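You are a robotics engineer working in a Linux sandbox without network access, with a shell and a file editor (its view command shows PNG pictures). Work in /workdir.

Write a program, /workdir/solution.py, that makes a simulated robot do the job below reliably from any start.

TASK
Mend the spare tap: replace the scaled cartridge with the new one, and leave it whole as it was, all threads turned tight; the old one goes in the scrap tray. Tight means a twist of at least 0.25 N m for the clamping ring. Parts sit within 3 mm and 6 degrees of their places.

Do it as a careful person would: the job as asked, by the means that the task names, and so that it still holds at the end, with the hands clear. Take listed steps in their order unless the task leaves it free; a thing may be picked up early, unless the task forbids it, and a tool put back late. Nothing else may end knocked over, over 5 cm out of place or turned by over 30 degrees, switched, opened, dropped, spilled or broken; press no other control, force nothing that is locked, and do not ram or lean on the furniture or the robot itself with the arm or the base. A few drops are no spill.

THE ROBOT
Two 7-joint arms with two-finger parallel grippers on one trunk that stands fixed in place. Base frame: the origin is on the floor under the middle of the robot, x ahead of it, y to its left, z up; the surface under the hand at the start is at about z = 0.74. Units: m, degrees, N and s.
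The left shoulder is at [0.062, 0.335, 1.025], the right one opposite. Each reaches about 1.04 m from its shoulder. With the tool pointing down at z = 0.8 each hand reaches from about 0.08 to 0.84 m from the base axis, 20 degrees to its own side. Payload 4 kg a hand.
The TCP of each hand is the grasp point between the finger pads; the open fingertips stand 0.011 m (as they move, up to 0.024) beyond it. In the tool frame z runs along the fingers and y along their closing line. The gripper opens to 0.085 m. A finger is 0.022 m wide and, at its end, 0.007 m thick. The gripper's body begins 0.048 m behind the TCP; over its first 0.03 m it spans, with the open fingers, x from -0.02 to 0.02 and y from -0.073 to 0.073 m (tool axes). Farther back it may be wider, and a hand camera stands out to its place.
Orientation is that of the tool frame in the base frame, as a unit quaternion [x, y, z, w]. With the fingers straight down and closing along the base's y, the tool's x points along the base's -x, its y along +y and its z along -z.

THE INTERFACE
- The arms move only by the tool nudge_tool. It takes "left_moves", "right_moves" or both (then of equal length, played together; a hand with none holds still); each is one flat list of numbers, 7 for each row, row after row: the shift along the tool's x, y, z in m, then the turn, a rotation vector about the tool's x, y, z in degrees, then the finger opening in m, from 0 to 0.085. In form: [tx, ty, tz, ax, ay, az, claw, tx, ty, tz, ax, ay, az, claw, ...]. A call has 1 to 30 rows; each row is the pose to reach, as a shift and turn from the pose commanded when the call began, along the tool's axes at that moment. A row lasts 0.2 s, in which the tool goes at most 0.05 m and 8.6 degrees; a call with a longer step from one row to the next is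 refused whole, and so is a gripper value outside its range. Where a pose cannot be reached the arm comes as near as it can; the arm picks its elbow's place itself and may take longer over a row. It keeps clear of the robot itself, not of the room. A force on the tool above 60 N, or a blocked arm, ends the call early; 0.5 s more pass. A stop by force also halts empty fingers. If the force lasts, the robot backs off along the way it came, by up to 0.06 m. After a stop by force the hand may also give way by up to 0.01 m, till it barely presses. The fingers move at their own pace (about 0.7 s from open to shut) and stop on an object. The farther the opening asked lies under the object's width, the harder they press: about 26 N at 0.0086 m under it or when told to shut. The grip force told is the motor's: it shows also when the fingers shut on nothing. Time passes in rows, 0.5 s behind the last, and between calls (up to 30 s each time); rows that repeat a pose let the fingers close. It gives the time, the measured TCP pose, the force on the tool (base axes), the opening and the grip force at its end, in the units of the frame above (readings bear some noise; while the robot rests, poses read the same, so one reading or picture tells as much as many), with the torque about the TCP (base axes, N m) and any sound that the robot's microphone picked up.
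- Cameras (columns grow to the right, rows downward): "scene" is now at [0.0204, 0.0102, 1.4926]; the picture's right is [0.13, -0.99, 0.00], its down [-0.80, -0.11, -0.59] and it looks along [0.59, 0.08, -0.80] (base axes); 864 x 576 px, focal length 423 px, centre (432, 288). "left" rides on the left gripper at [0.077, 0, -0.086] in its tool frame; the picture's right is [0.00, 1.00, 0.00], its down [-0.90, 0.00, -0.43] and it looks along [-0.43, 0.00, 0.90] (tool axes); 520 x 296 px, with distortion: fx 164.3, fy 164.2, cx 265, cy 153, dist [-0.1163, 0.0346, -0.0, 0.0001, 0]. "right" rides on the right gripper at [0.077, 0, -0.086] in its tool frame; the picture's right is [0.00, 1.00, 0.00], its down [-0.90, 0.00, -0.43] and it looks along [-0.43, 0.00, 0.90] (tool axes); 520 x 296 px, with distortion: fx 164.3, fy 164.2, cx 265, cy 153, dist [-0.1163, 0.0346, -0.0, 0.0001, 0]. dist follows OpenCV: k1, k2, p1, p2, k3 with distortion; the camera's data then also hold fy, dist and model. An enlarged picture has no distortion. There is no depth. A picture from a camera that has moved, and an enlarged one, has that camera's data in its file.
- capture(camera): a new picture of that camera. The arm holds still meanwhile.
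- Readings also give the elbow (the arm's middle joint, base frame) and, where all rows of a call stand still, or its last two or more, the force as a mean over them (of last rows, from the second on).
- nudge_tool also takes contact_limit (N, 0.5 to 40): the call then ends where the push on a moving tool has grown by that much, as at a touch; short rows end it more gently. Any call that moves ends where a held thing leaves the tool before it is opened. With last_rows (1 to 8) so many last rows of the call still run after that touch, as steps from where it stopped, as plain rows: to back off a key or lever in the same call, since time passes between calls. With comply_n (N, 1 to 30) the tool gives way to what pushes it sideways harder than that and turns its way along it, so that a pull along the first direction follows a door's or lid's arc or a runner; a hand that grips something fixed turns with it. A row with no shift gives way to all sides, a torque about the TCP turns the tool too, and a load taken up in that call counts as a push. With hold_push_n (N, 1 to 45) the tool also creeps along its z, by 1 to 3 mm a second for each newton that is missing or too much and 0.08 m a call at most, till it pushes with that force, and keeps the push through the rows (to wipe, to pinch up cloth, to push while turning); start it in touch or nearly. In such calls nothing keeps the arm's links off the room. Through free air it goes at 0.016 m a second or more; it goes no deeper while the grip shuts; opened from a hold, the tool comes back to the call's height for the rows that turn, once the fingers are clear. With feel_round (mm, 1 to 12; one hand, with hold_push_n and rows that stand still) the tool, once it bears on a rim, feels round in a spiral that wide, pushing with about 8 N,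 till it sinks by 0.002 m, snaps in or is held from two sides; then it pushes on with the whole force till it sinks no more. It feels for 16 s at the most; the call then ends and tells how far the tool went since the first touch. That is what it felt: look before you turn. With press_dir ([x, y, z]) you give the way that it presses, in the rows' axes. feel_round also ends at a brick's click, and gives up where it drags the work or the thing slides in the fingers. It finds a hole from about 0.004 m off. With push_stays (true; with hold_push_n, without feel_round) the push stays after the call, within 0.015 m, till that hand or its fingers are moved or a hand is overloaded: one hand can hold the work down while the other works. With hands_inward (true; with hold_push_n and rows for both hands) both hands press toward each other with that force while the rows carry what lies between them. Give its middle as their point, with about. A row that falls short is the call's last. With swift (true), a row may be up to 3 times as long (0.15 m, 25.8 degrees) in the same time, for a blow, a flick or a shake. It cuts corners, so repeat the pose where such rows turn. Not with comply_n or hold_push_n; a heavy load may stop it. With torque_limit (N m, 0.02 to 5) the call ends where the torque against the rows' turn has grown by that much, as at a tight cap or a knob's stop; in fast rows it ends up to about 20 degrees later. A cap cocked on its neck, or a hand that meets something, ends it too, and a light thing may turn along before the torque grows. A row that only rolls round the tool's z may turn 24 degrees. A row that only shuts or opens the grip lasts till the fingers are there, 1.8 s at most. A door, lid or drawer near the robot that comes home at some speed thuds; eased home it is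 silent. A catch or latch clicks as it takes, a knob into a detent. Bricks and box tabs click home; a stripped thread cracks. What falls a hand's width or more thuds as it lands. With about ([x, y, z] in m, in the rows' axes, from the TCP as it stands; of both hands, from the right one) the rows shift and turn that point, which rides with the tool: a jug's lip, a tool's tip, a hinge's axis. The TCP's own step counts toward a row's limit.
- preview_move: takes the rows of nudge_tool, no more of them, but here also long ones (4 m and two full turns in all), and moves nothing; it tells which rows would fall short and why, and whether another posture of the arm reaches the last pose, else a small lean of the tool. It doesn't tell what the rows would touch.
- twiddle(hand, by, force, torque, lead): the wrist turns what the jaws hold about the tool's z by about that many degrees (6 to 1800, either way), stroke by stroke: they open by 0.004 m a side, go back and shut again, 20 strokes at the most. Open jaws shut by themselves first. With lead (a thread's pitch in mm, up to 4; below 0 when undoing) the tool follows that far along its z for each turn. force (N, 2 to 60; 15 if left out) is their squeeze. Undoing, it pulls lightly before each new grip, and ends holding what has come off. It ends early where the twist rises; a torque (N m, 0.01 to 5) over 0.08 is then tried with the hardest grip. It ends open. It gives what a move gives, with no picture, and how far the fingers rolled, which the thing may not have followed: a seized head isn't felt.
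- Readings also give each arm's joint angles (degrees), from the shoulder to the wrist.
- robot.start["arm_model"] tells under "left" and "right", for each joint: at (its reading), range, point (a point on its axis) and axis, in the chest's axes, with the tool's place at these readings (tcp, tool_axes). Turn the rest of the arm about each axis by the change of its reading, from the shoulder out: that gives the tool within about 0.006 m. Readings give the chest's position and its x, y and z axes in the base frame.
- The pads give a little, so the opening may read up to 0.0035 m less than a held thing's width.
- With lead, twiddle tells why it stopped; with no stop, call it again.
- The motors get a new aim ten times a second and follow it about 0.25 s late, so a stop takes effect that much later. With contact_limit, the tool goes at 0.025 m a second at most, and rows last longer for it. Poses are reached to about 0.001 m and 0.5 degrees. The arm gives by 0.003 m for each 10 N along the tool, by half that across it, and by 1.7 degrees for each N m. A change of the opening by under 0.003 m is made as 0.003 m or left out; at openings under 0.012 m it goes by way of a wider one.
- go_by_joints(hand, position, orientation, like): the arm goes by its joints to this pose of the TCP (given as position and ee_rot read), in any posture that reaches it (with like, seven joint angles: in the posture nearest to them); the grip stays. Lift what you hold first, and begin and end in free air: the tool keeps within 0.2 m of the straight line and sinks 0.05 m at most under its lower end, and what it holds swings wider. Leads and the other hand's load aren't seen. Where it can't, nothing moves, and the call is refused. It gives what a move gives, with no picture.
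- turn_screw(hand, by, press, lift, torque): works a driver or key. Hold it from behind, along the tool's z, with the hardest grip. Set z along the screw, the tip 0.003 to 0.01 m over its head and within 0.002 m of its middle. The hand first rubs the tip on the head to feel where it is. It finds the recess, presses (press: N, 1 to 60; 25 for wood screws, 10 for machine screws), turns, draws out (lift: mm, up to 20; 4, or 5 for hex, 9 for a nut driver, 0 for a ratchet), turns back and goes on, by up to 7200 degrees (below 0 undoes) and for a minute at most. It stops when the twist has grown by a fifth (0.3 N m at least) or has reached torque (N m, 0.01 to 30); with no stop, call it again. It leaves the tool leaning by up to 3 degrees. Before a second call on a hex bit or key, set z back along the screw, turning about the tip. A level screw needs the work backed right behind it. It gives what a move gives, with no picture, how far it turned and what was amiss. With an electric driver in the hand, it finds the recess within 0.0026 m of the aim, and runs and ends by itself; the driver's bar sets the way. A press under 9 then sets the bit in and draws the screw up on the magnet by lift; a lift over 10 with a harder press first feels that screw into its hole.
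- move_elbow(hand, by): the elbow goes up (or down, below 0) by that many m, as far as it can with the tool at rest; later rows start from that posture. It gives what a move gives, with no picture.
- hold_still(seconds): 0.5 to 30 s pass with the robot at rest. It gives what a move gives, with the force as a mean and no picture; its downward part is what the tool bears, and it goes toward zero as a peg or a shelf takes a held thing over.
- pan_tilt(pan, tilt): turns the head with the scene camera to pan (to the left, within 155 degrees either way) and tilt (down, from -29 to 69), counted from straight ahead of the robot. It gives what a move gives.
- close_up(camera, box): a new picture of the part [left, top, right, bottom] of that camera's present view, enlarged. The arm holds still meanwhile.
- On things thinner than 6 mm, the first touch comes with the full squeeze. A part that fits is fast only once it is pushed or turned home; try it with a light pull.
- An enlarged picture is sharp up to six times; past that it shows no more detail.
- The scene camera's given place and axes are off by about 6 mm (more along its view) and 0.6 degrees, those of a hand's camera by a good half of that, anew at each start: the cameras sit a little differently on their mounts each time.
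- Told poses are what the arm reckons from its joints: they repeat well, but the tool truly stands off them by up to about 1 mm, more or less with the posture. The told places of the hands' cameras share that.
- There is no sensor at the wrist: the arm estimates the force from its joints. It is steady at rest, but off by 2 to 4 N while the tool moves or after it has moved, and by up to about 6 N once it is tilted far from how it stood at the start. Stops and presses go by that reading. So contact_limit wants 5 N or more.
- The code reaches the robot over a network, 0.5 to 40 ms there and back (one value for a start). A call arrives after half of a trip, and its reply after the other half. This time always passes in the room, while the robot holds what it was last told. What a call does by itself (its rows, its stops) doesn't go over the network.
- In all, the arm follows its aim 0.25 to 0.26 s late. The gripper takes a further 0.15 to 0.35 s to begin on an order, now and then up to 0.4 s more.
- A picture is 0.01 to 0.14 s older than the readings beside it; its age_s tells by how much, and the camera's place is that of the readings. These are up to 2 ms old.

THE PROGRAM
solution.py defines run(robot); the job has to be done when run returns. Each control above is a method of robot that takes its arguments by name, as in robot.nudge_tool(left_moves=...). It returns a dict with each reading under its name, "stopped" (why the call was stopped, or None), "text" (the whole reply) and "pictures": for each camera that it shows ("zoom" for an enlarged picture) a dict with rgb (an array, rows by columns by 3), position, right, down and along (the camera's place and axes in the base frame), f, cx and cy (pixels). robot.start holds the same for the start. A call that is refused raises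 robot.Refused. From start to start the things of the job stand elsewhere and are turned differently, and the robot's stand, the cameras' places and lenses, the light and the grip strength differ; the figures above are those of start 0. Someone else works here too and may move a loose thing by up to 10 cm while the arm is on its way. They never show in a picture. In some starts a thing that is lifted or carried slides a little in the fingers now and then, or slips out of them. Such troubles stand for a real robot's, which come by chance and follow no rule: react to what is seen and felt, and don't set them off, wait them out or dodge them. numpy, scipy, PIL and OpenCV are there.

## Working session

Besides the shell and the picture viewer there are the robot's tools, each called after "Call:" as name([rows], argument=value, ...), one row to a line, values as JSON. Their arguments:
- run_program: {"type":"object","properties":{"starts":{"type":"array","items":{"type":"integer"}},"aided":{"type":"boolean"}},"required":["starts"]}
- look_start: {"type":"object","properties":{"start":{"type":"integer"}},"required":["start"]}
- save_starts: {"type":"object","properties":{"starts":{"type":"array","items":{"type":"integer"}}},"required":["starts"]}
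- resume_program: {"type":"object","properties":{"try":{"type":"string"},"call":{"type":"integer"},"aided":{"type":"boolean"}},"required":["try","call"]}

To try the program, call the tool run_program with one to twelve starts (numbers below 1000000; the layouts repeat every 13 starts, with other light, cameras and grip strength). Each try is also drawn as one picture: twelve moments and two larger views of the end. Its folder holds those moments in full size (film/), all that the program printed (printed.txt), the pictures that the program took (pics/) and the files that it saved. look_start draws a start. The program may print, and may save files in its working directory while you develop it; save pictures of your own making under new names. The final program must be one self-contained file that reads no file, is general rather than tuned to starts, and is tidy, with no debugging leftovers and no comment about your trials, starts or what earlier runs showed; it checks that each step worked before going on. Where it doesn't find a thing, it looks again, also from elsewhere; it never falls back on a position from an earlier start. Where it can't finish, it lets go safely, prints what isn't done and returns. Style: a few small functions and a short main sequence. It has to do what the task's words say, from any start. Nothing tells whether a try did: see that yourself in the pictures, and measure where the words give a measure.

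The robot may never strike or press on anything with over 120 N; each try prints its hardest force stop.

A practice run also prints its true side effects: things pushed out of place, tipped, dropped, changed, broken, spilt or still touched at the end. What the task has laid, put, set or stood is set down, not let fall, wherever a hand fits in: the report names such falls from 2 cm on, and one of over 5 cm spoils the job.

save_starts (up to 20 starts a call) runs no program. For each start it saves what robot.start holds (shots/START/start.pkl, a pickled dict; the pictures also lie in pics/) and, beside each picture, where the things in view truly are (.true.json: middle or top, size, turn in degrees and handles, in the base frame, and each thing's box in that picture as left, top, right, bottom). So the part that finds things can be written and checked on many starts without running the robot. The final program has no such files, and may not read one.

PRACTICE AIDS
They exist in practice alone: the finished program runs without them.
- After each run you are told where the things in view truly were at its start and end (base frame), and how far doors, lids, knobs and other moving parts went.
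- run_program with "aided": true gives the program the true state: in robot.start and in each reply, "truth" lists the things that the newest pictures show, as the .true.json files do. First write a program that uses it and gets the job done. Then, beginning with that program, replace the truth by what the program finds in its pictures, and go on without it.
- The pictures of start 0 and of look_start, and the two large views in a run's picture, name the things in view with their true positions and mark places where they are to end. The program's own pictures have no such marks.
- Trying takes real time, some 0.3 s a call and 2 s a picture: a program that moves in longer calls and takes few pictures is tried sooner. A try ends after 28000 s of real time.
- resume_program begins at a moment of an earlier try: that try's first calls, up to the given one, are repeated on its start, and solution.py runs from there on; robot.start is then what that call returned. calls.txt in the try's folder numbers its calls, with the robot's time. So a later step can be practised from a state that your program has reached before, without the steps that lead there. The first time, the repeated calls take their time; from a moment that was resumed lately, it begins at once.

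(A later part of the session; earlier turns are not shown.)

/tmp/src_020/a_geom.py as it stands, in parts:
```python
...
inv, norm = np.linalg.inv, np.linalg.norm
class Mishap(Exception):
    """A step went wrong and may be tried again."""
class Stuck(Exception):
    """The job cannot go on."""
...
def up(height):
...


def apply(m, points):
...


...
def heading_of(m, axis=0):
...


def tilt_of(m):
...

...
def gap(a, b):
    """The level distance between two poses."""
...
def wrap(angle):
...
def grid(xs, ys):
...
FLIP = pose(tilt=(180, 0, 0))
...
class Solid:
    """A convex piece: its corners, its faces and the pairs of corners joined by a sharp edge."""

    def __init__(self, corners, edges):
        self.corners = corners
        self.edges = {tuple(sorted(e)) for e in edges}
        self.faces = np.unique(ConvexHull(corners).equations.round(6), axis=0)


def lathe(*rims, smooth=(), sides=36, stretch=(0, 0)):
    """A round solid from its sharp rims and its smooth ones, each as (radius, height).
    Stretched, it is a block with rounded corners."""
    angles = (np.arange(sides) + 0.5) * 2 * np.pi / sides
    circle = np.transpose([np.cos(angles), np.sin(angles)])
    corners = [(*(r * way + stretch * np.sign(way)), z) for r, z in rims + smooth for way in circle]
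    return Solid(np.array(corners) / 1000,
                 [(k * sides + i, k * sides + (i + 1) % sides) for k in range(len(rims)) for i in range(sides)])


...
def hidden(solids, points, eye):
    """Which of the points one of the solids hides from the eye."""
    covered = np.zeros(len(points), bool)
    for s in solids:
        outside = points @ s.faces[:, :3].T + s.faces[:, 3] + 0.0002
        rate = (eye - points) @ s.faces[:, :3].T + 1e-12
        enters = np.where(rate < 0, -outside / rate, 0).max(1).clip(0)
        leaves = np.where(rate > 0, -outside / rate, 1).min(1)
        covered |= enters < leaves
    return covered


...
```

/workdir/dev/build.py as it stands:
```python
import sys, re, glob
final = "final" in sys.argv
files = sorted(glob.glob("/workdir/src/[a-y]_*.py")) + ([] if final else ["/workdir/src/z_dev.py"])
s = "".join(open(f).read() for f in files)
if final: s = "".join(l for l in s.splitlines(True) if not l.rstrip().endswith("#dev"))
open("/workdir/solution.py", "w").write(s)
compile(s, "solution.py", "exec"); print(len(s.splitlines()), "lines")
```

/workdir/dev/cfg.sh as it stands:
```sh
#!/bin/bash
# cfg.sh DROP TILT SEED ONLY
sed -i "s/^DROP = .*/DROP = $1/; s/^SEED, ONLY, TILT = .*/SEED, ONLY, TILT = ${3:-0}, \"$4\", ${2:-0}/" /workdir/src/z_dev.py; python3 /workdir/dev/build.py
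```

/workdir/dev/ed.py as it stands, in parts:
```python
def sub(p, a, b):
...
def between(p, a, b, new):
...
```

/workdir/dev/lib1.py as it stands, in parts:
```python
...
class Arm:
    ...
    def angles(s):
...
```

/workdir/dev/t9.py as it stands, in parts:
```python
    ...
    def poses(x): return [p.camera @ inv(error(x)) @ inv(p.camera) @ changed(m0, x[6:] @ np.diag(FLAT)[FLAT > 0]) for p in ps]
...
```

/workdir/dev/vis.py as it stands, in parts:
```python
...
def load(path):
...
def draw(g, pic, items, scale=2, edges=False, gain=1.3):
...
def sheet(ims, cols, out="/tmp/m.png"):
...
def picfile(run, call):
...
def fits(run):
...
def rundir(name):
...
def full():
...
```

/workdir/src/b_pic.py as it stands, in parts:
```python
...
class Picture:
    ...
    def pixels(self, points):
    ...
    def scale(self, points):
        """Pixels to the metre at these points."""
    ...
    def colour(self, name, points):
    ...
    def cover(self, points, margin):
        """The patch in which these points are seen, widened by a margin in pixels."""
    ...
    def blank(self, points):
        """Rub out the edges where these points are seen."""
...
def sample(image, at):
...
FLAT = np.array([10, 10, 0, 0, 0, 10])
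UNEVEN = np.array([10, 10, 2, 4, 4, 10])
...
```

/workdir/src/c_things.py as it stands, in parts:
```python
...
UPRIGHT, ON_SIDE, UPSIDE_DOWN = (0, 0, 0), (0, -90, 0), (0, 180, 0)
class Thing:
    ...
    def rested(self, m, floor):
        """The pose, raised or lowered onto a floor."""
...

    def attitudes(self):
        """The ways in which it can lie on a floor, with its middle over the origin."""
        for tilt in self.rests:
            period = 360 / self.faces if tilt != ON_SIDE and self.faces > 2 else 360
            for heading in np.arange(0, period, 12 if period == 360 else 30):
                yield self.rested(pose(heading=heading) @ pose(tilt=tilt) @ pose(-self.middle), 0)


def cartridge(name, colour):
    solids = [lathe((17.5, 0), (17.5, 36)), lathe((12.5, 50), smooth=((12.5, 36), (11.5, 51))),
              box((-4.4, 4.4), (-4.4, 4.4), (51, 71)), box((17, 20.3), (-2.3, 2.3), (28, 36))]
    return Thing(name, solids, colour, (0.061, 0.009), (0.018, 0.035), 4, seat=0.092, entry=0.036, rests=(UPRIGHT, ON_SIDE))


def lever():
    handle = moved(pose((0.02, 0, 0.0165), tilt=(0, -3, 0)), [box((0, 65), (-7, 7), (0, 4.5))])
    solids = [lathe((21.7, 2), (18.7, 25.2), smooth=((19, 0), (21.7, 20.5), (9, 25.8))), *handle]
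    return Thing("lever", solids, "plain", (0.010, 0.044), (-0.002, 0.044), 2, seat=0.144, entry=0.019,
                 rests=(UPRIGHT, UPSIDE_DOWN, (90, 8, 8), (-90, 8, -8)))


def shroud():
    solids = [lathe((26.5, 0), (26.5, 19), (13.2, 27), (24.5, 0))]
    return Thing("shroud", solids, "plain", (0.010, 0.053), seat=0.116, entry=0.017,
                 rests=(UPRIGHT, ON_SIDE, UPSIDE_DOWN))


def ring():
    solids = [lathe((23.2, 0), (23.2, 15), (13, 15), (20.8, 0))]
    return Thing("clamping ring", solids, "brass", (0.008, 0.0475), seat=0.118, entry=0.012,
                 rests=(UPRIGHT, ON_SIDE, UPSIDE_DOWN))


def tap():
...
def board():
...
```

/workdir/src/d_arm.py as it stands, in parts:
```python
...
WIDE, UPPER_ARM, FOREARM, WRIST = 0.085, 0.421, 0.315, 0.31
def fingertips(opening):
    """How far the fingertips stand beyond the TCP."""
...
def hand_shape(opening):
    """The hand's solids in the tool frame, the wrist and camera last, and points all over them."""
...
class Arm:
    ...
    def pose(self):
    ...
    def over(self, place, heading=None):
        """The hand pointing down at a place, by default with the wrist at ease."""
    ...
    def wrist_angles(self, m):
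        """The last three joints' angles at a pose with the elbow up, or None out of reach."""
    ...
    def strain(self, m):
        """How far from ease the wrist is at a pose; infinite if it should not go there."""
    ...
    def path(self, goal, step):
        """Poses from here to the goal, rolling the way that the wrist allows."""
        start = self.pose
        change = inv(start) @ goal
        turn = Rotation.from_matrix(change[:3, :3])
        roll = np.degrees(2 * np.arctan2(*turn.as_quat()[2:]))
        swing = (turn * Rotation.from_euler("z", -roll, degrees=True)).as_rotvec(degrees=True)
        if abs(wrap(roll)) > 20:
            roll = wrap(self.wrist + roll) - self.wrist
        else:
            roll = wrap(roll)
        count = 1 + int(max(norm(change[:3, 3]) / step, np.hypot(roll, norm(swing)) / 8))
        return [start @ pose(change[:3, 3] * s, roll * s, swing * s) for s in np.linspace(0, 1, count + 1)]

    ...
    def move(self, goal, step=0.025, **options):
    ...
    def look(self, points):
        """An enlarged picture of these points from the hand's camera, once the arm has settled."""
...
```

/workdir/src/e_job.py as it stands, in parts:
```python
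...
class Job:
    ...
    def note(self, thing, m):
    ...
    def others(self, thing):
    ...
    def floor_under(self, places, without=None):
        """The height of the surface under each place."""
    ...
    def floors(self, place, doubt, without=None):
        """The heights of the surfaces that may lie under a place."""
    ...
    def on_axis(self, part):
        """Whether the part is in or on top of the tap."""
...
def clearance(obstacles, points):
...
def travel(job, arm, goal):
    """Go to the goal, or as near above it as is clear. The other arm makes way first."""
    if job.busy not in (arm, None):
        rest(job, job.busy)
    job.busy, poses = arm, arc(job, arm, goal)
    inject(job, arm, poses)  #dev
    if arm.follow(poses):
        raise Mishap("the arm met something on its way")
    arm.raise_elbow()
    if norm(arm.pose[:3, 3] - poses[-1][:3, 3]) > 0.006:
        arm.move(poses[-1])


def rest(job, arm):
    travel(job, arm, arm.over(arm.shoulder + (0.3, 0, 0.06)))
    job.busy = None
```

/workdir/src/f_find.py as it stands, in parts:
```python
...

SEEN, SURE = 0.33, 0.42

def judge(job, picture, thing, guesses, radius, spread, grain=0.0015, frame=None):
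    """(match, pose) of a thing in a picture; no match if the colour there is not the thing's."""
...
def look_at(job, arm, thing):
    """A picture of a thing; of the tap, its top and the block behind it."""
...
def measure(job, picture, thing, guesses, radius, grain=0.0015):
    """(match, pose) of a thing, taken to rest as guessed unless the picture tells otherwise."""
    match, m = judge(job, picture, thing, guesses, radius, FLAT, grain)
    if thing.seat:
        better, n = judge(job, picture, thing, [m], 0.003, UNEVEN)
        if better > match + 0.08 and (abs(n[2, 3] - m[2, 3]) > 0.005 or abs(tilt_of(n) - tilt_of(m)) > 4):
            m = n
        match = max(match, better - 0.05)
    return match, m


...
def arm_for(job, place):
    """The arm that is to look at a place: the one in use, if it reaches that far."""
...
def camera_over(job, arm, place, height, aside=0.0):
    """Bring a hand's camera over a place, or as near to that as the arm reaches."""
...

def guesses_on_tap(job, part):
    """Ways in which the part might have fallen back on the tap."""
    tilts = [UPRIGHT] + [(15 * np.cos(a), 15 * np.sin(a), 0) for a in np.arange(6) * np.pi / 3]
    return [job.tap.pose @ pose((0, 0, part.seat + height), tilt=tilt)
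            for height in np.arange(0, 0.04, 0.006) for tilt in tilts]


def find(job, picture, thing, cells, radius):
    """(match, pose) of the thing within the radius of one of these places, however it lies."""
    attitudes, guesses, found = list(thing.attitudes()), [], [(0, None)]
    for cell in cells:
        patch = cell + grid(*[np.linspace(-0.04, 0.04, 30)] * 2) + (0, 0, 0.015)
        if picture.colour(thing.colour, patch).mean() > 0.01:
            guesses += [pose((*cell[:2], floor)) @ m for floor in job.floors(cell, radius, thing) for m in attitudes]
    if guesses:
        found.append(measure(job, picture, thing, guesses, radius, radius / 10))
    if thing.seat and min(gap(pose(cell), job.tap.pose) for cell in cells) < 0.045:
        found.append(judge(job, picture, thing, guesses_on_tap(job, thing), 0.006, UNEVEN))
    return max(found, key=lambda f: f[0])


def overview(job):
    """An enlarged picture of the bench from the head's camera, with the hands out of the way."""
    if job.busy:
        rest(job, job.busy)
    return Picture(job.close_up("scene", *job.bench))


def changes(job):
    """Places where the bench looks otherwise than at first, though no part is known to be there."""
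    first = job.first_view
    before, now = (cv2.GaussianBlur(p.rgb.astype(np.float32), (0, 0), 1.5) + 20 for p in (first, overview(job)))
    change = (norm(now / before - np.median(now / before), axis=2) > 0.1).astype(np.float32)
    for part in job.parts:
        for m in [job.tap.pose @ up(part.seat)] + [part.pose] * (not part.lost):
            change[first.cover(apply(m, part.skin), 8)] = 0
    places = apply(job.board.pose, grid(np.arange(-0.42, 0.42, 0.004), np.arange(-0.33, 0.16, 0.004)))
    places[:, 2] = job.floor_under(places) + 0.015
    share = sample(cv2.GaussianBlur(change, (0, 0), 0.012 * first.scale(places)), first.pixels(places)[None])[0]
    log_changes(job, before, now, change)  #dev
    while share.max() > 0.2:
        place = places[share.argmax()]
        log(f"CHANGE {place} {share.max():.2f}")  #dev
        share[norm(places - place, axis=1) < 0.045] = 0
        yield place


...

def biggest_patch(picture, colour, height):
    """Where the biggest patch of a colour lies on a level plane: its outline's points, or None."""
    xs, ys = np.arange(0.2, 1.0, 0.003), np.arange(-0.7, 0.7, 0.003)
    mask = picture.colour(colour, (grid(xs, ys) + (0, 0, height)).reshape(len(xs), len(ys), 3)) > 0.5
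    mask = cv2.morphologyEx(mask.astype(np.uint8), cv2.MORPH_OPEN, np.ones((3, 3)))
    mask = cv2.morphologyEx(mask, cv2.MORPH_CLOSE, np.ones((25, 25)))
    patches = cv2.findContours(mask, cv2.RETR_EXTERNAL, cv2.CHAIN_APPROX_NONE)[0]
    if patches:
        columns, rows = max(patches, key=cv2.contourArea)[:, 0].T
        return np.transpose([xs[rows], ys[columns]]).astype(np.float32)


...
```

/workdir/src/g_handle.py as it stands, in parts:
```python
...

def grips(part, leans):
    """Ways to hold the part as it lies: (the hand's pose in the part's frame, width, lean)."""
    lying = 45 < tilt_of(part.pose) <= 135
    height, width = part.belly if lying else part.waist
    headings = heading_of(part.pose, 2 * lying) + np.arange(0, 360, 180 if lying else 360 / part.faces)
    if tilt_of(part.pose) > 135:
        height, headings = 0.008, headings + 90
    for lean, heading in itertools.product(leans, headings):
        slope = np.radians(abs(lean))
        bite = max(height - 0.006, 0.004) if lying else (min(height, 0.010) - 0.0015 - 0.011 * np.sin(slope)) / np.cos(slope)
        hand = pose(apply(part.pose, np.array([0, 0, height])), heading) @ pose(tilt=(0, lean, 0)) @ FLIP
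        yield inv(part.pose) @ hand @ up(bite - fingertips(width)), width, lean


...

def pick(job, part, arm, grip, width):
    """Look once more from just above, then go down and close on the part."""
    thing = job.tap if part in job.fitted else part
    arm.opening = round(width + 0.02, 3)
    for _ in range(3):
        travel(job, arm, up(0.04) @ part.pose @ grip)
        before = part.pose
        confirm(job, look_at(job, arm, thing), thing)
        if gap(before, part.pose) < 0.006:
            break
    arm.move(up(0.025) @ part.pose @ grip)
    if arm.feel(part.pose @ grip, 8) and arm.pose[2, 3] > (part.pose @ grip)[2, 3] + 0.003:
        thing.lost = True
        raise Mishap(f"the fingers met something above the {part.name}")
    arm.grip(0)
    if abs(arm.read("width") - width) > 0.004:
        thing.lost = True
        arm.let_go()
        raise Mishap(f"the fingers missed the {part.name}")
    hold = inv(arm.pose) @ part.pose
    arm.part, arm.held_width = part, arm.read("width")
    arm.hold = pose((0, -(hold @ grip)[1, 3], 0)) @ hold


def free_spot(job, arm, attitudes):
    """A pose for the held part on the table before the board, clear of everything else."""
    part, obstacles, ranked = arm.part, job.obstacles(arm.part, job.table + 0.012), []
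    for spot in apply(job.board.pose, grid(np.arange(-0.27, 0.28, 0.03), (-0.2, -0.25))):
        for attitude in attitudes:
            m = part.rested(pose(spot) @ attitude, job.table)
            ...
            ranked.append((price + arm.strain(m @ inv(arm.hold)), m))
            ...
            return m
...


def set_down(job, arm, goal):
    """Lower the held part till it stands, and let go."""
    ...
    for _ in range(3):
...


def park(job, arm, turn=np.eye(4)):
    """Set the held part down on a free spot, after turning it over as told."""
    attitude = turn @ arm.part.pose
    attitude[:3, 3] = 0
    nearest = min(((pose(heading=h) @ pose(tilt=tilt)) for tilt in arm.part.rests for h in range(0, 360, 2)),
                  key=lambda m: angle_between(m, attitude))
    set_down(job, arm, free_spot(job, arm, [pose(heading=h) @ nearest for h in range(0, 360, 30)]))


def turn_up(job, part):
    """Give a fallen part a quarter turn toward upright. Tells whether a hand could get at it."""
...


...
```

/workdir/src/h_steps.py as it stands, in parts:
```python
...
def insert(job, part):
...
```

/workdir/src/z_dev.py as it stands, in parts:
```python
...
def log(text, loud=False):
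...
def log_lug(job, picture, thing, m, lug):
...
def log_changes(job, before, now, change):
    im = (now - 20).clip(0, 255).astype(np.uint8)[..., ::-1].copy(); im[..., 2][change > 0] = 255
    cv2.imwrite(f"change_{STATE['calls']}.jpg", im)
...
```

View /tmp/c.png

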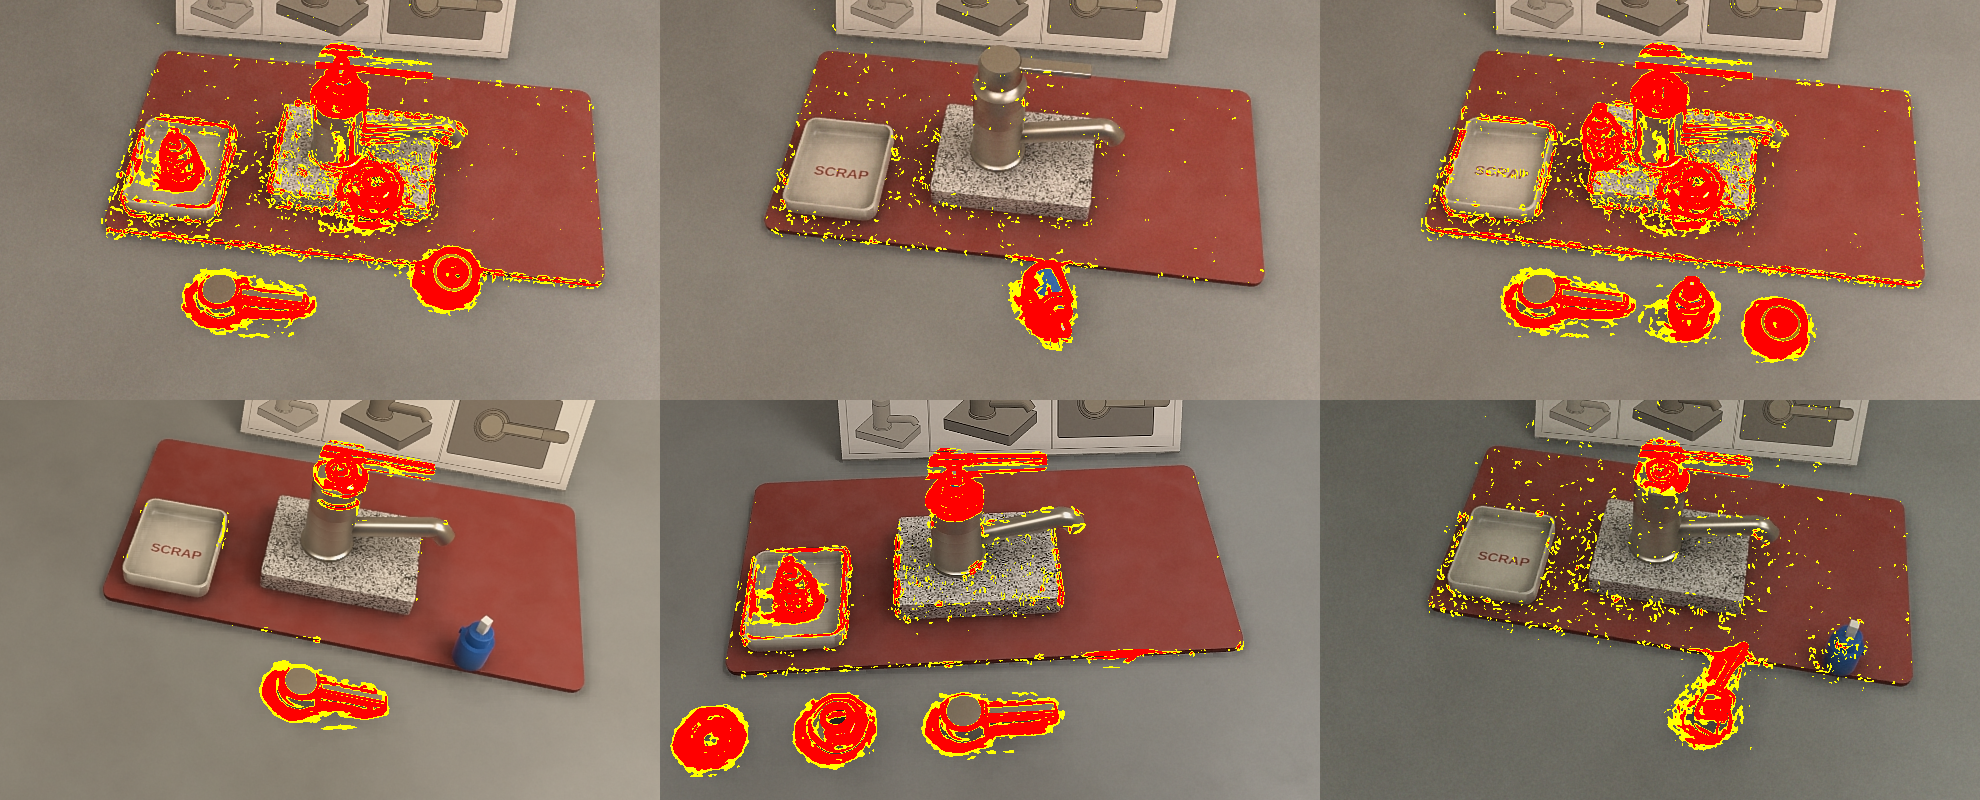

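```bash
cd /workdir/dev; cat > /tmp/e3.py <<'E'
import sys; sys.path.insert(0, "/workdir/dev")
from ed import *
between("c_things.py", "    def attitudes(self):", "def cartridge", '''    def attitudes(self, tilt):
        """Its poses on a floor with that tilt, turned every way, with its middle over the origin."""
        period = 360 / self.faces if tilt != ON_SIDE and self.faces > 2 else 360
        return [self.rested(pose(heading=heading) @ pose(tilt=tilt) @ pose(-self.middle), 0)
                for heading in np.arange(0, period, 10 if period == 360 else 30)]

    def tipped(self, m, angle):
        """The pose, and the same tipped to every side as if one edge were propped up."""
        tilts = [pose(apply(m, self.middle), tilt=(angle * np.cos(a), angle * np.sin(a), 0)) for a in np.arange(6) * np.pi / 3]
        return [m] + [self.rested(t @ pose(-t[:3, 3]) @ m, apply(m, self.skin)[:, 2].min()) for t in tilts]


''')
sub("f_find.py", "better, n = judge(job, picture, thing, [m], 0.003, UNEVEN)", "better, n = judge(job, picture, thing, thing.tipped(m, 10), 0.0045, UNEVEN)")
between("f_find.py", "def guesses_on_tap(", "def overview", '''def find(job, picture, thing, cells, radius):
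    """For each way in which the thing can lie, its (match, pose) within the radius of one of these places."""
    for other in job.others(thing):
        if other.seat and not job.on_axis(other):
            picture.blank(apply(other.pose, other.skin))
    patch, found = grid(*[np.linspace(-0.04, 0.04, 30)] * 2), []
    spots = [pose((*cell[:2], floor)) for cell in cells if picture.colour(thing.colour, cell + patch).mean() > 0.01
             for floor in job.floors(cell, radius, thing)]
    for tilt in thing.rests:
        guesses = [spot @ m for spot in spots for m in thing.attitudes(tilt)]
        found.append(measure(job, picture, thing, guesses, radius, radius / 10) if guesses else (0, None))
    if thing.seat and min(gap(pose(cell), job.tap.pose) for cell in cells) < 0.045:
        guesses = [m for rise in np.arange(0, 0.04, 0.006) for m in thing.tipped(job.tap.pose @ up(thing.seat + rise), 15)]
        return found + [judge(job, picture, thing, guesses, 0.006, UNEVEN)]
    return found + [(0, None)]


''')
between("f_find.py", "def changes(job):", "def biggest_patch", '''def slope_of(image):
    return norm(np.dstack([cv2.Sobel(image, -1, *d) for d in ((1, 0), (0, 1))]), axis=2)


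def changes(job):
    """Places where the head's camera sees edges that were not there at first, though no part is known to be there."""
    first = job.first_view
    before, now = (np.log(cv2.GaussianBlur(p.rgb.astype(np.float32), (0, 0), 1.5) + 20) for p in (first, overview(job)))
    change = (np.minimum(slope_of(now), slope_of(now - before)) > 0.28).astype(np.float32)
    for part in job.parts:
        for m in [job.tap.pose @ up(part.seat)] + [part.pose] * (not part.lost):
            change[first.cover(apply(m, part.skin), 8)] = 0
    places = apply(job.board.pose, grid(np.arange(-0.42, 0.42, 0.004), np.arange(-0.33, 0.16, 0.004)))
    places[:, 2] = job.floor_under(places) + 0.015
    share = sample(cv2.GaussianBlur(change, (0, 0), 0.015 * first.scale(places)), first.pixels(places)[None])[0]
    log_changes(job, before, now, change)  #dev
    while share.max() > 0.25:
        place = places[share.argmax()]
        log(f"CHANGE {place} {share.max():.2f}")  #dev
        share[norm(places - place, axis=1) < 0.04] = 0
        yield place


def suspects(job, thing):
    """Places where a lost thing may be, likeliest first, each with how far around it to look."""
    last = (thing if thing.pose is not None else job.board).place()
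    if thing.seat:
        yield from ((place, 0.03) for place in [*itertools.islice(changes(job), 5), last, job.tap.pose[:3, 3]])
    tiles = apply(job.board.pose, grid(np.arange(-0.4, 0.41, 0.2), np.arange(-0.35, 0.06, 0.2)))
    yield from ((place, 0.12) for place in [last, *sorted(tiles, key=lambda tile: norm(tile - last))])


def best_of(found):
    return max(found, key=lambda f: f[0])


def search(job, thing):
    """Look for a thing from above, place by place. A doubtful find is checked only if no better one turns up."""
    finds = []
    for count, (place, reach) in enumerate(suspects(job, thing)):
        centre, arm, wide = np.array([*place[:2], job.table + 0.02]), arm_for(job, place), reach + 0.05
        camera_over(job, arm, centre, job.table + 0.23)
        picture = arm.look(centre + grid((-wide, wide), (-wide, wide)))
        finds.append(find(job, picture, thing, centre + grid(*[np.arange(0.03 - reach, reach, 0.06)] * 2), 0.03))
        finds.sort(key=lambda found: best_of(found)[0])
        if best_of(finds[-1])[0] > max(SURE - 0.04 * count, SEEN) and identify(job, thing, finds.pop()):
            return
    raise Stuck(f"the {thing.name} was not found")


def identify(job, thing, found):
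    """Check a find from close by and from one side, and tell which way a standing cartridge's lug points."""
    match, m = best_of(found)
    if thing.seat:
        place = apply(m, thing.middle)
        thing.pose, arm = m, arm_for(job, place)
        camera_over(job, arm, place, place[2] + 0.07, 0 if thing.faces == 4 else 0.07)
        picture = look_at(job, arm, thing)
        match, m = best_of((0.3 * far + 0.7 * near, m) for (far, _), (near, m) in zip(found, find(job, picture, thing, [place], 0.015)))
        log(f"IDENT {thing.name} {match:.2f} tilt {0 if m is None else tilt_of(m):.0f}")  #dev
    if match < SEEN:
        return False
    if thing is job.new and tilt_of(m) < 45:
        _, m = judge(job, picture, thing, [m @ pose(heading=h) for h in range(0, 90, 10)], 0.0015, FLAT)
        lug = grid((0.019, 0.0195), (-0.001, 0, 0.001)) + (0, 0, 0.036)
        m = max((m @ pose(heading=h) for h in range(0, 360, 90)), key=lambda n: picture.colour(thing.colour, apply(n, lug)).mean())
        log_lug(job, picture, thing, m, lug)  #dev
    job.note(thing, m)
    return True


''')
sub("f_find.py", "SEEN, SURE = 0.33, 0.42", "SEEN, SURE = 0.33, 0.5")
sub("z_dev.py", "im = (now - 20).clip", "im = (np.exp(now) - 20).clip")
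# wrist roll
sub("d_arm.py", '''        if abs(wrap(roll)) > 20:
            roll = wrap(self.wrist + roll) - self.wrist
        else:
            roll = wrap(roll)
''', '''        angles = self.wrist_angles(goal)
        wanted = 0 if abs(wrap(roll)) < 20 else (angles[2] if angles else 0) - self.wrist
        roll = wanted + wrap(roll - wanted)
''')
sub("e_job.py", '''        arm.move(poses[-1])

''', '''        arm.move(poses[-1])
    if norm(arm.pose[:3, 3] - poses[-1][:3, 3]) > 0.015:
        raise Mishap("the arm did not get there")

''')
between("g_handle.py", "def grips(part, leans):", "def pick(", '''def squared(m):
    """The pose with its axis turned the short way to upright, level or upside down."""
    turn = pose(tilt=(round(tilt_of(m) / 90) * 90 - tilt_of(m)) * pose(heading=heading_of(m, 2))[:3, 1])
    return pose(m[:3, 3]) @ turn @ pose(-m[:3, 3]) @ m


def grips(part, leans):
    """Ways to hold the part as it lies: (the hand's pose in the part's frame, width, lean)."""
    level, lying = squared(part.pose), 45 < tilt_of(part.pose) < 135
    height, width = part.belly if lying else part.waist
    headings = heading_of(level, 2 * lying) + np.arange(0, 360, 180 if lying else 360 / part.faces)
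    if tilt_of(level) > 135:
        height, headings = 0.008, headings + 90
    for lean, heading in itertools.product(leans, headings):
        slope = np.radians(abs(lean))
        bite = max(height - 0.006, 0.004) if lying else (min(height, 0.010) - 0.0015 - 0.011 * np.sin(slope)) / np.cos(slope)
        hand = pose(apply(level, np.array([0, 0, height])), heading) @ pose(tilt=(0, lean, 0)) @ FLIP
        yield inv(level) @ hand @ up(bite - fingertips(width)), width, lean


def crowding(obstacles, hand, opening):
    """How near a pose of the hand comes to other things, as a price; infinite if it touches them."""
    points = apply(hand, hand_shape(round(opening, 3))[1])
    room = min(clearance(obstacles, points + (0, 0, rise)) for rise in (0, 0.02, 0.04))
    return 5000 * max(0, 0.02 - room) if room > 0.003 else np.inf


def best_grip(job, arms, part, options, goal=None):
    """The handiest (arm, grip, width, opening) for these options, or None."""
    obstacles, ranked = job.obstacles(part, apply(part.pose, part.skin)[:, 2].min() + 0.004), []
    for arm, (grip, width, lean), (play, price) in itertools.product(arms, list(options), ((0.02, 0), (0.009, 60))):
        hands = [part.pose @ grip, up(0.04) @ part.pose @ grip] + ([] if goal is None else [goal @ grip])
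        price += sum(map(arm.strain, hands)) / 2 + 5 * abs(lean) + 400 * (arm is not job.arm)
        if price < np.inf:
            ranked.append((price + crowding(obstacles, hands[0], width + play), arm, grip, width, width + play))
    price, *choice = min(ranked, key=lambda r: r[0], default=(np.inf,))
    return choice if price < np.inf else None


''')
sub("g_handle.py", "def pick(job, part, arm, grip, width):", "def pick(job, part, arm, grip, width, opening):")
sub("g_handle.py", "arm.opening = round(width + 0.02, 3)", "arm.opening = round(opening, 3)")
between("g_handle.py", "def free_spot(", "def set_down(", '''def free_spot(job, arm, attitude):
    """A pose for the held part on the table before the board, turned any way and clear of everything else."""
    part, obstacles, ranked = arm.part, job.obstacles(arm.part, job.table + 0.012), []
    for spot in apply(job.board.pose, grid(np.arange(-0.27, 0.28, 0.03), (-0.2, -0.25))):
        for heading in range(0, 360, 30):
            m = part.rested(pose(spot, heading) @ attitude, job.table)
            price = job.arm.strain(job.arm.over(spot + (0, 0, 0.12))) + 1000 * (gap(m, job.tap.pose) + 0.3 * gap(m, part.pose))
            ranked.append((price + sum(arm.strain(up(rise) @ m @ inv(arm.hold)) for rise in (0, 0.04)) / 2, m))
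    ranked = sorted((r for r in ranked if r[0] < np.inf), key=lambda r: r[0])
    for room, (_, m) in itertools.product((0.045, 0.02), ranked):
        if clearance(obstacles, apply(m, part.skin)) > room and crowding(obstacles, m @ inv(arm.hold), arm.held_width + 0.02) < 50:
            return m
    raise Stuck(f"there is no free place for the {part.name}")


''')
between("g_handle.py", "def park(", "def turn_up(", '''def park(job, arm, turn=np.eye(4)):
    """Set the held part down on a free spot, after turning it over as told."""
    attitude = squared(turn @ arm.part.pose)
    attitude[:3, 3] = 0
    set_down(job, arm, free_spot(job, arm, attitude @ pose(-arm.part.middle * (0, 0, 1))))


''')
E
python3 /tmp/e3.py; ./cfg.sh 0.35 0 0 ""
cat > ft.py <<'E'
"""offline test of find() on logged pictures"""
from vis import *
import time, pickle
g = full()
for n in ("log", "log_fit", "log_lug"): g[n] = lambda *a, **k: None
class J(g["Job"]):
    def __init__(s, f):
        G = g; s.table = 0.74
        s.board, s.tap, s.tray, s.leaflet = G["board"](), G["tap"](), G["tray"](), G["leaflet"]()
        s.lever, s.shroud, s.ring = G["lever"](), G["shroud"](), G["ring"]()
        s.old, s.new = G["cartridge"]("scaled cartridge", "plain"), G["cartridge"]("new cartridge", "blue")
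        s.parts = [s.lever, s.shroud, s.ring, s.old, s.new]; s.things = [s.board, s.tap, s.tray, s.leaflet, *s.parts]
        s.by = {t.name: t for t in s.things}
    def set(s, f):
        for t in s.things: t.pose, t.lost = f["things"].get(t.name), t.name not in f["things"]
        s.fitted = {s.by[n]: m for n, m in f["fitted"].items()}; s.table = s.board.pose[2, 3]
job = J(None)
def pic(run, f):
    p = g["Picture"](load(picfile(run, f["call"] - 1))); p.camera = f["camera"]
    h = min(f["hands"], key=lambda h: np.linalg.norm(h[0][:3, 3] - f["camera"][:3, 3]))
    p.screens = g["moved"](h[0], g["hand_shape"](round(max(h[1], 0), 3))[0][:-2])
    return p
def test(a, rng=np.random.default_rng(0)):
    r, s, k = a.split(":"); run = rundir(f"{r}:{s}"); f = fits(run)[int(k)]; job.set(f); p = pic(run, f); t = job.by[f["name"]]
    radius = 0.03 if f["camera"][2, 3] - f["truth"]["centre"][2] > 0.22 else 0.015
    c = np.array(f["truth"]["centre"]) + [*rng.uniform(-1, 1, 2) * radius / 2, 0]; t0 = time.time()
    found = g["find"](job, p, t, [c], radius)
    def err(m):
        pts = g["apply"](m, np.concatenate([s.corners for s in t.solids])); return np.linalg.norm(g["apply"](m, t.middle) - f["truth"]["centre"]) * 1000
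    print(a, t.name[:8], "far" if radius > 0.02 else "near", "true tilt", f["truth"]["tilt"], "|", " | ".join(f"{x:.2f} t{g['tilt_of'](m):3.0f} e{err(m):4.1f}" for x, m in found if m is not None), f"{time.time() - t0:.1f}s", flush=True)
    return draw(g, p, [(t.solids, g["best_of"](found)[1])], 1, gain=1.1)
if __name__ == "__main__":
    sheet([test(a) for a in sys.argv[1:]], 3)
E
OMP_NUM_THREADS=1 python3 ft.py 021:17:{53,55,59} 021:35:{11,13,15,19} 021:33:{35,37} 020:14:{17,19,46} 020:20:19
```

```text
1426 lines
021:17:53 clamping far true tilt 13 | 0.70 t  0 e 4.8 | 0.00 t 90 e40.5 | 0.51 t180 e 3.4 1.3s
021:17:55 clamping near true tilt 13 | 0.55 t 12 e 2.1 | 0.26 t 90 e15.1 | 0.26 t170 e 2.8 1.0s
021:17:59 clamping far true tilt 13 | 0.79 t  0 e 4.9 | 0.00 t 90 e52.7 | 0.55 t180 e 3.5 1.2s
021:35:11 lever far true tilt 90 | 0.31 t  0 e 7.7 | 0.32 t180 e 8.4 | 0.34 t 83 e12.7 | 0.41 t 96 e 2.0 1.9s
021:35:13 lever far true tilt 90 | 0.32 t  0 e13.4 | 0.33 t180 e13.4 | 0.26 t 90 e12.1 | 0.53 t 90 e 2.0 1.8s
021:35:15 lever near true tilt 90 | 0.17 t 10 e 8.4 | 0.22 t180 e 9.5 | 0.15 t 90 e 5.1 | 0.33 t 90 e 2.3 2.0s
021:35:19 lever near true tilt 90 | 0.13 t  0 e10.9 | 0.21 t180 e 9.6 | 0.26 t 85 e 9.8 | 0.32 t 90 e 2.3 2.2s
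021:33:35 clamping far true tilt 180 | 0.82 t  0 e 0.9 | 0.56 t 90 e28.8 | 0.68 t180 e 8.7 1.4s
021:33:37 clamping near true tilt 180 | 0.51 t  0 e 0.8 | 0.35 t 90 e17.6 | 0.57 t180 e 0.8 1.1s
020:14:17 lever far true tilt 0 | 0.53 t  0 e 1.4 | 0.59 t180 e 4.2 | 0.28 t 90 e 9.4 | 0.28 t 83 e14.7 1.8s
020:14:19 lever far true tilt 0 | 0.52 t  0 e 2.2 | 0.56 t180 e 5.7 | 0.28 t 90 e 9.3 | 0.27 t 90 e12.3 1.7s
020:14:46 shroud far true tilt 90 | 0.25 t  0 e16.0 | 0.51 t 90 e 1.8 | 0.29 t180 e16.8 1.4s
020:20:19 scaled c near true tilt 82 | 0.20 t  0 e21.9 | 0.64 t 80 e 1.7 0.9s
```

```bash
cd /workdir/dev; OMP_NUM_THREADS=1 python3 multi.py 021:33:35b 021:33:37b 021:33:37e 021:33:55b 021:33:55e 021:17:59b 020:14:17b 020:14:19b 020:14:21b
```

```text
(no output)
```

View /tmp/m.png

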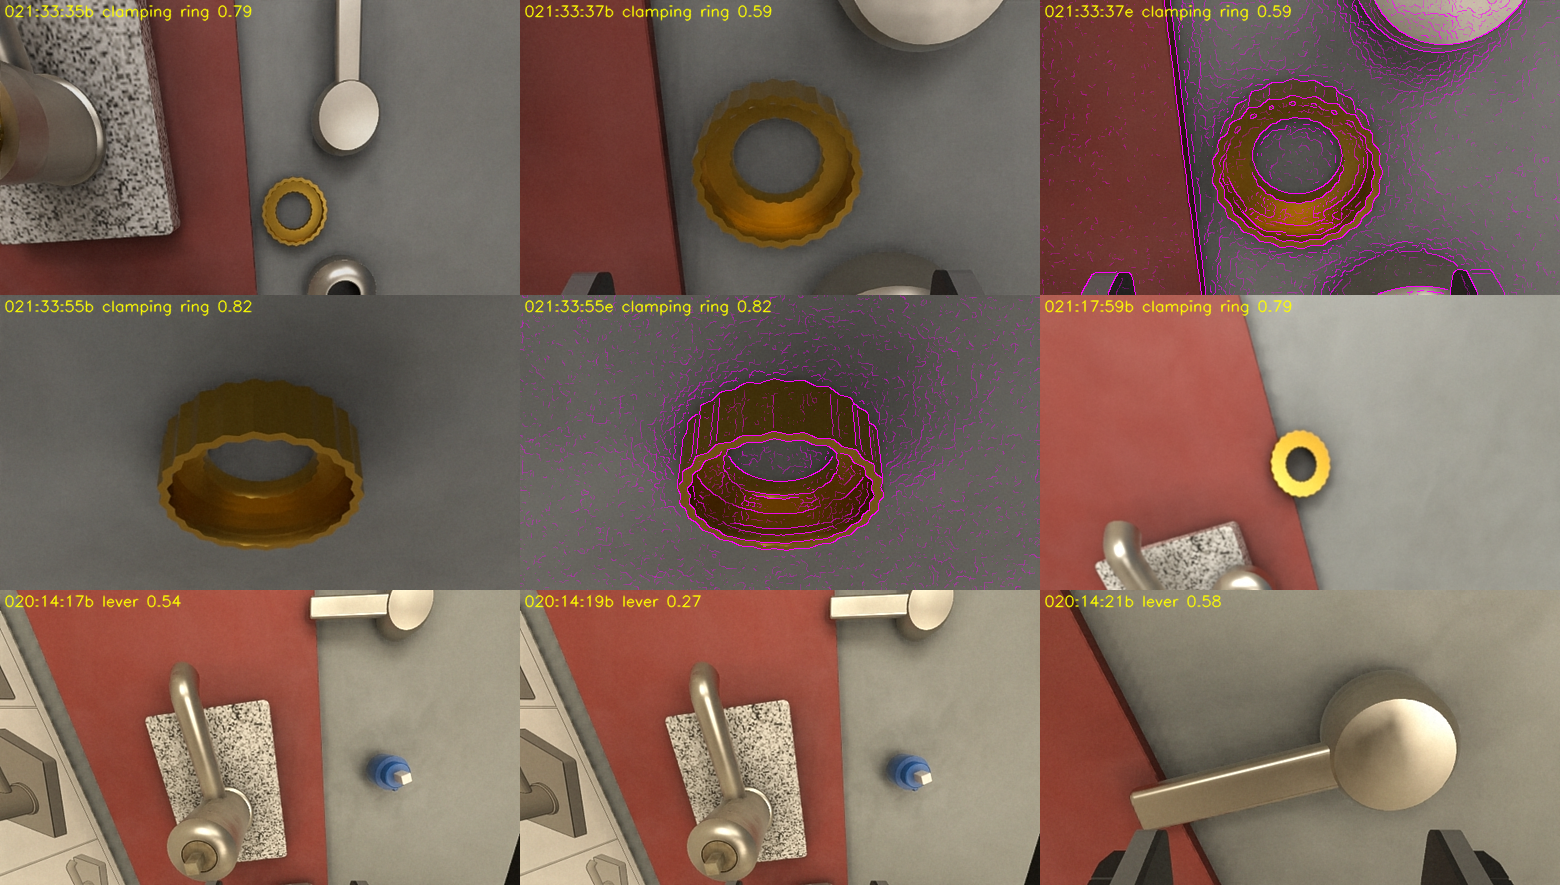

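```bash
cd /workdir/dev; cat > /tmp/e4.py <<'E'
import sys; sys.path.insert(0, "/workdir/dev")
from ed import *
sub("a_geom.py", '''    """A convex piece: its corners, its faces and the pairs of corners joined by a sharp edge."""

    def __init__(self, corners, edges):
        self.corners = corners
''', '''    """A convex piece: its corners, its faces, the pairs of corners joined by a sharp edge,
    and perhaps a hollow that can be seen through."""

    def __init__(self, corners, edges, hollow=None):
        self.corners, self.hollow = corners, hollow
''')
sub("a_geom.py", '''.equations.round(6), axis=0)
''', '''.equations.round(6), axis=0)

    def crossing(self, points, eye):
        """Where the lines from the points to the eye enter and leave it, as shares of the way."""
        outside = points @ self.faces[:, :3].T + self.faces[:, 3] + 0.0002
        rate = (eye - points) @ self.faces[:, :3].T + 1e-12
        return np.where(rate < 0, -outside / rate, 0).max(1).clip(0), np.where(rate > 0, -outside / rate, 1).min(1)
''')
sub("a_geom.py", "sides=36, stretch=(0, 0)):", "sides=36, stretch=(0, 0), hollow=None):")
sub("a_geom.py", '''    return Solid(np.array(corners) / 1000,
                 [(k * sides + i, k * sides + (i + 1) % sides) for k in range(len(rims)) for i in range(sides)])
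''', '''    edges = [(k * sides + i, k * sides + (i + 1) % sides) for k in range(len(rims)) for i in range(sides)]
    return Solid(np.array(corners) / 1000, edges, hollow)
''')
between("a_geom.py", "        outside = points @ s.faces[:, :3].T + s.faces[:, 3] + 0.0002", "    return covered", '''        enters, leaves = s.crossing(points, eye)
        opens, closes = s.hollow.crossing(points, eye) if s.hollow else (1, 0)
        covered |= (enters < leaves) & ((enters < opens) | (closes < leaves))
''')
sub("c_things.py", "lathe((26.5, 0), (26.5, 19), (13.2, 27), (24.5, 0))", "lathe((26.5, 0), (26.5, 19), (13.2, 27), (24.5, 0), hollow=lathe((25, -1), (25, 18), (13.7, 27.5)))")
sub("c_things.py", "lathe((23.2, 0), (23.2, 15), (13, 15), (20.8, 0))", "lathe((23.2, 0), (23.2, 15), (13, 15), (20.8, 0), hollow=lathe((21.3, -1), (21.3, 9), (13.5, 15.5)))")
sub("c_things.py", "lathe((21.7, 2), (18.7, 25.2), smooth=((19, 0), (21.7, 20.5), (9, 25.8)))", "lathe((21.7, 0), (7.5, 0), (18.7, 25.2), smooth=((21.7, 20.5), (9, 25.8)))")
sub("f_find.py", "camera_over(job, arm, place, place[2] + 0.07, 0 if thing.faces == 4 else 0.07)", "camera_over(job, arm, place, place[2] + 0.055, 0 if thing is job.new else 0.075)")
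sub("f_find.py", '''        thing.pose, arm = m, arm_for(job, place)
''', '''        thing.pose, arm = m, arm_for(job, place)
        arm.opening = arm.opening if arm.part else WIDE
''')
E
python3 /tmp/e4.py; ./cfg.sh 0.35 0 0 ""; OMP_NUM_THREADS=1 python3 ft.py 021:17:{55,59} 021:35:{15,19} 021:33:{35,37,51,53} 020:14:21  019:24:{32,34} 020:14:46
```

```text
1432 lines
021:17:55 clamping near true tilt 13 | 0.53 t 13 e 2.2 | 0.24 t 90 e20.7 | 0.23 t171 e 7.6 1.3s
021:17:59 clamping far true tilt 13 | 0.79 t  0 e 4.9 | 0.00 t 90 e47.7 | 0.65 t180 e 3.6 1.2s
021:35:15 lever near true tilt 90 | 0.15 t  0 e12.4 | 0.22 t171 e21.0 | 0.27 t 90 e13.4 | 0.43 t 90 e 2.5 1.9s
021:35:19 lever near true tilt 90 | 0.14 t  0 e17.1 | 0.17 t180 e24.3 | 0.27 t 90 e13.7 | 0.42 t 90 e 2.2 2.0s
021:33:35 clamping far true tilt 180 | 0.82 t  0 e 0.9 | 0.56 t 90 e29.0 | 0.72 t180 e 8.7 1.3s
021:33:37 clamping near true tilt 180 | 0.47 t  0 e 0.8 | 0.33 t 90 e17.8 | 0.57 t180 e 0.8 1.1s
021:33:51 clamping near true tilt 180 | 0.46 t  0 e 0.9 | 0.31 t 90 e17.9 | 0.57 t180 e 0.9 1.1s
021:33:53 clamping near true tilt 180 | 0.48 t  0 e 0.8 | 0.13 t 90 e22.6 | 0.60 t180 e 0.7 1.1s
020:14:21 lever near true tilt 0 | 0.57 t  0 e 1.9 | 0.26 t180 e 7.0 | 0.23 t 90 e 9.1 | 0.23 t 97 e 9.0 2.1s
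019:24:32 clamping far true tilt 0 | 0.73 t  0 e 1.4 | 0.33 t105 e16.4 | 0.58 t164 e 2.7 1.2s
019:24:34 clamping near true tilt 0 | 0.64 t  0 e 1.9 | 0.27 t 86 e22.5 | 0.38 t180 e 1.8 1.1s
020:14:46 shroud far true tilt 90 | 0.25 t  0 e16.0 | 0.51 t 90 e 1.8 | 0.24 t180 e16.7 1.6s
```

View /tmp/m.png

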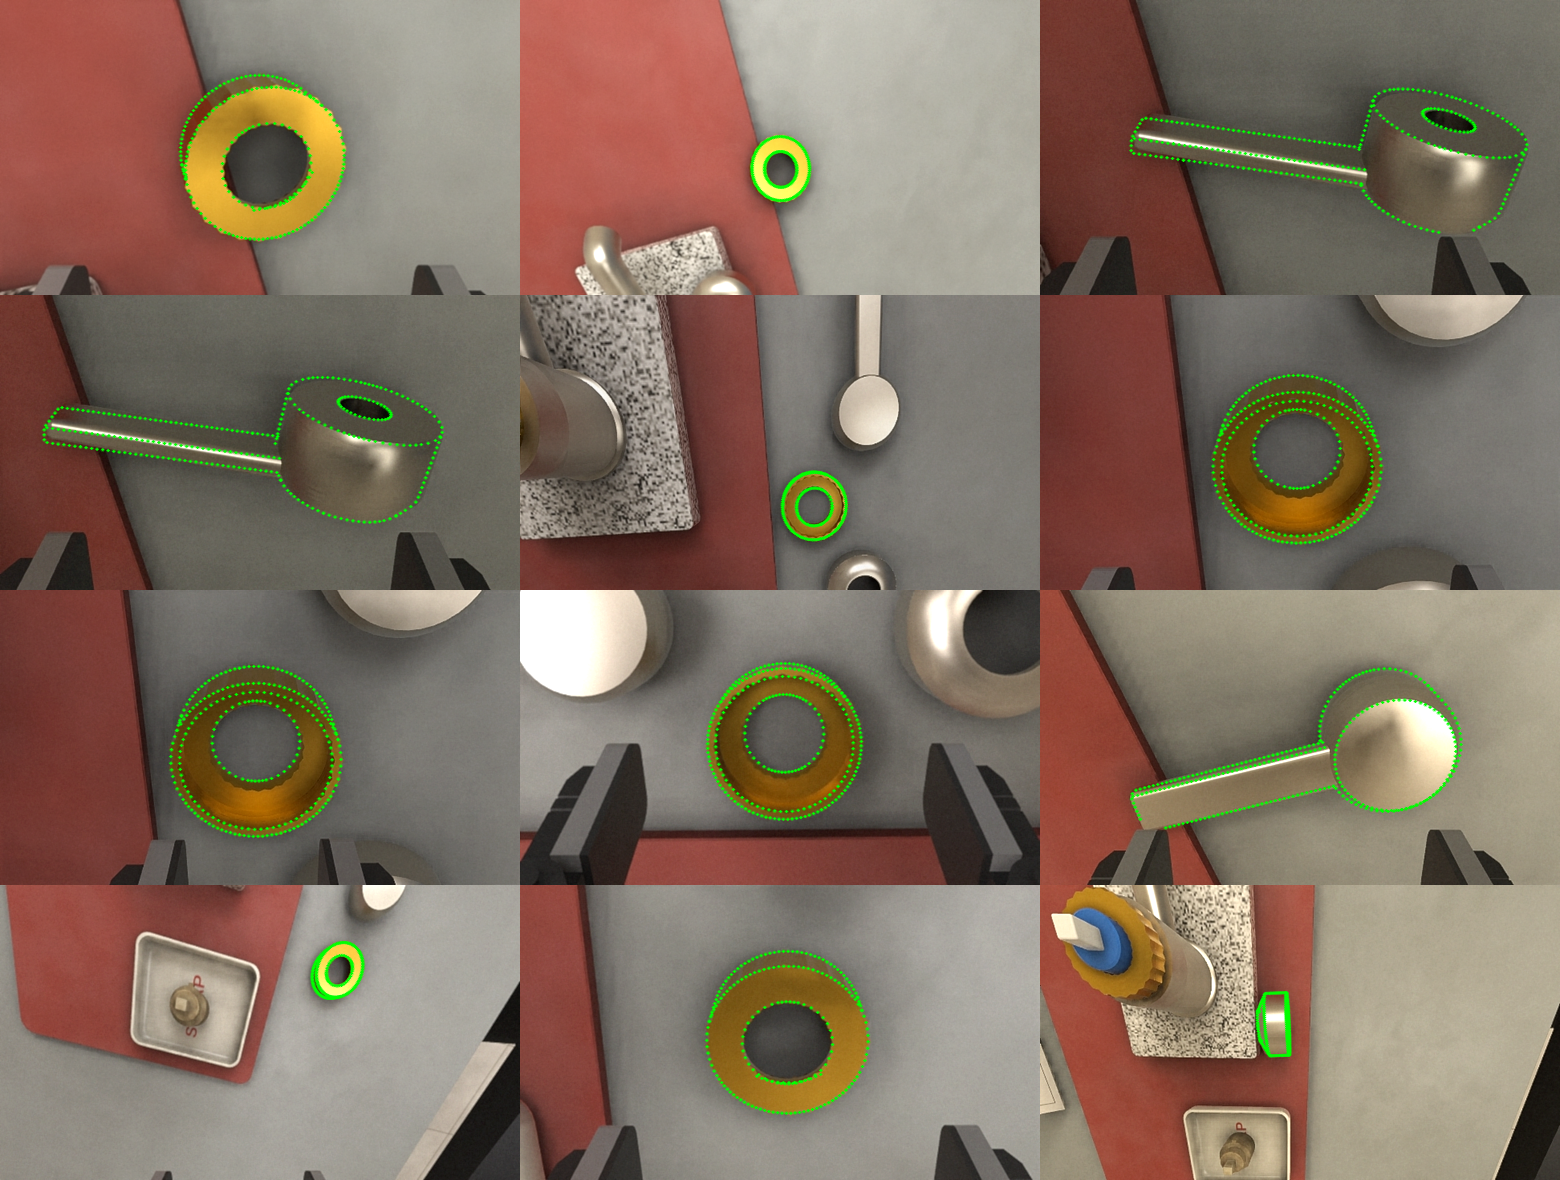

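```bash
cd /workdir/dev; sed -i 's/0.3 \* far + 0.7 \* near/0.2 * far + 0.8 * near/' ../src/f_find.py; ./cfg.sh 0.35 0 0 ""
```

```text
1432 lines
```

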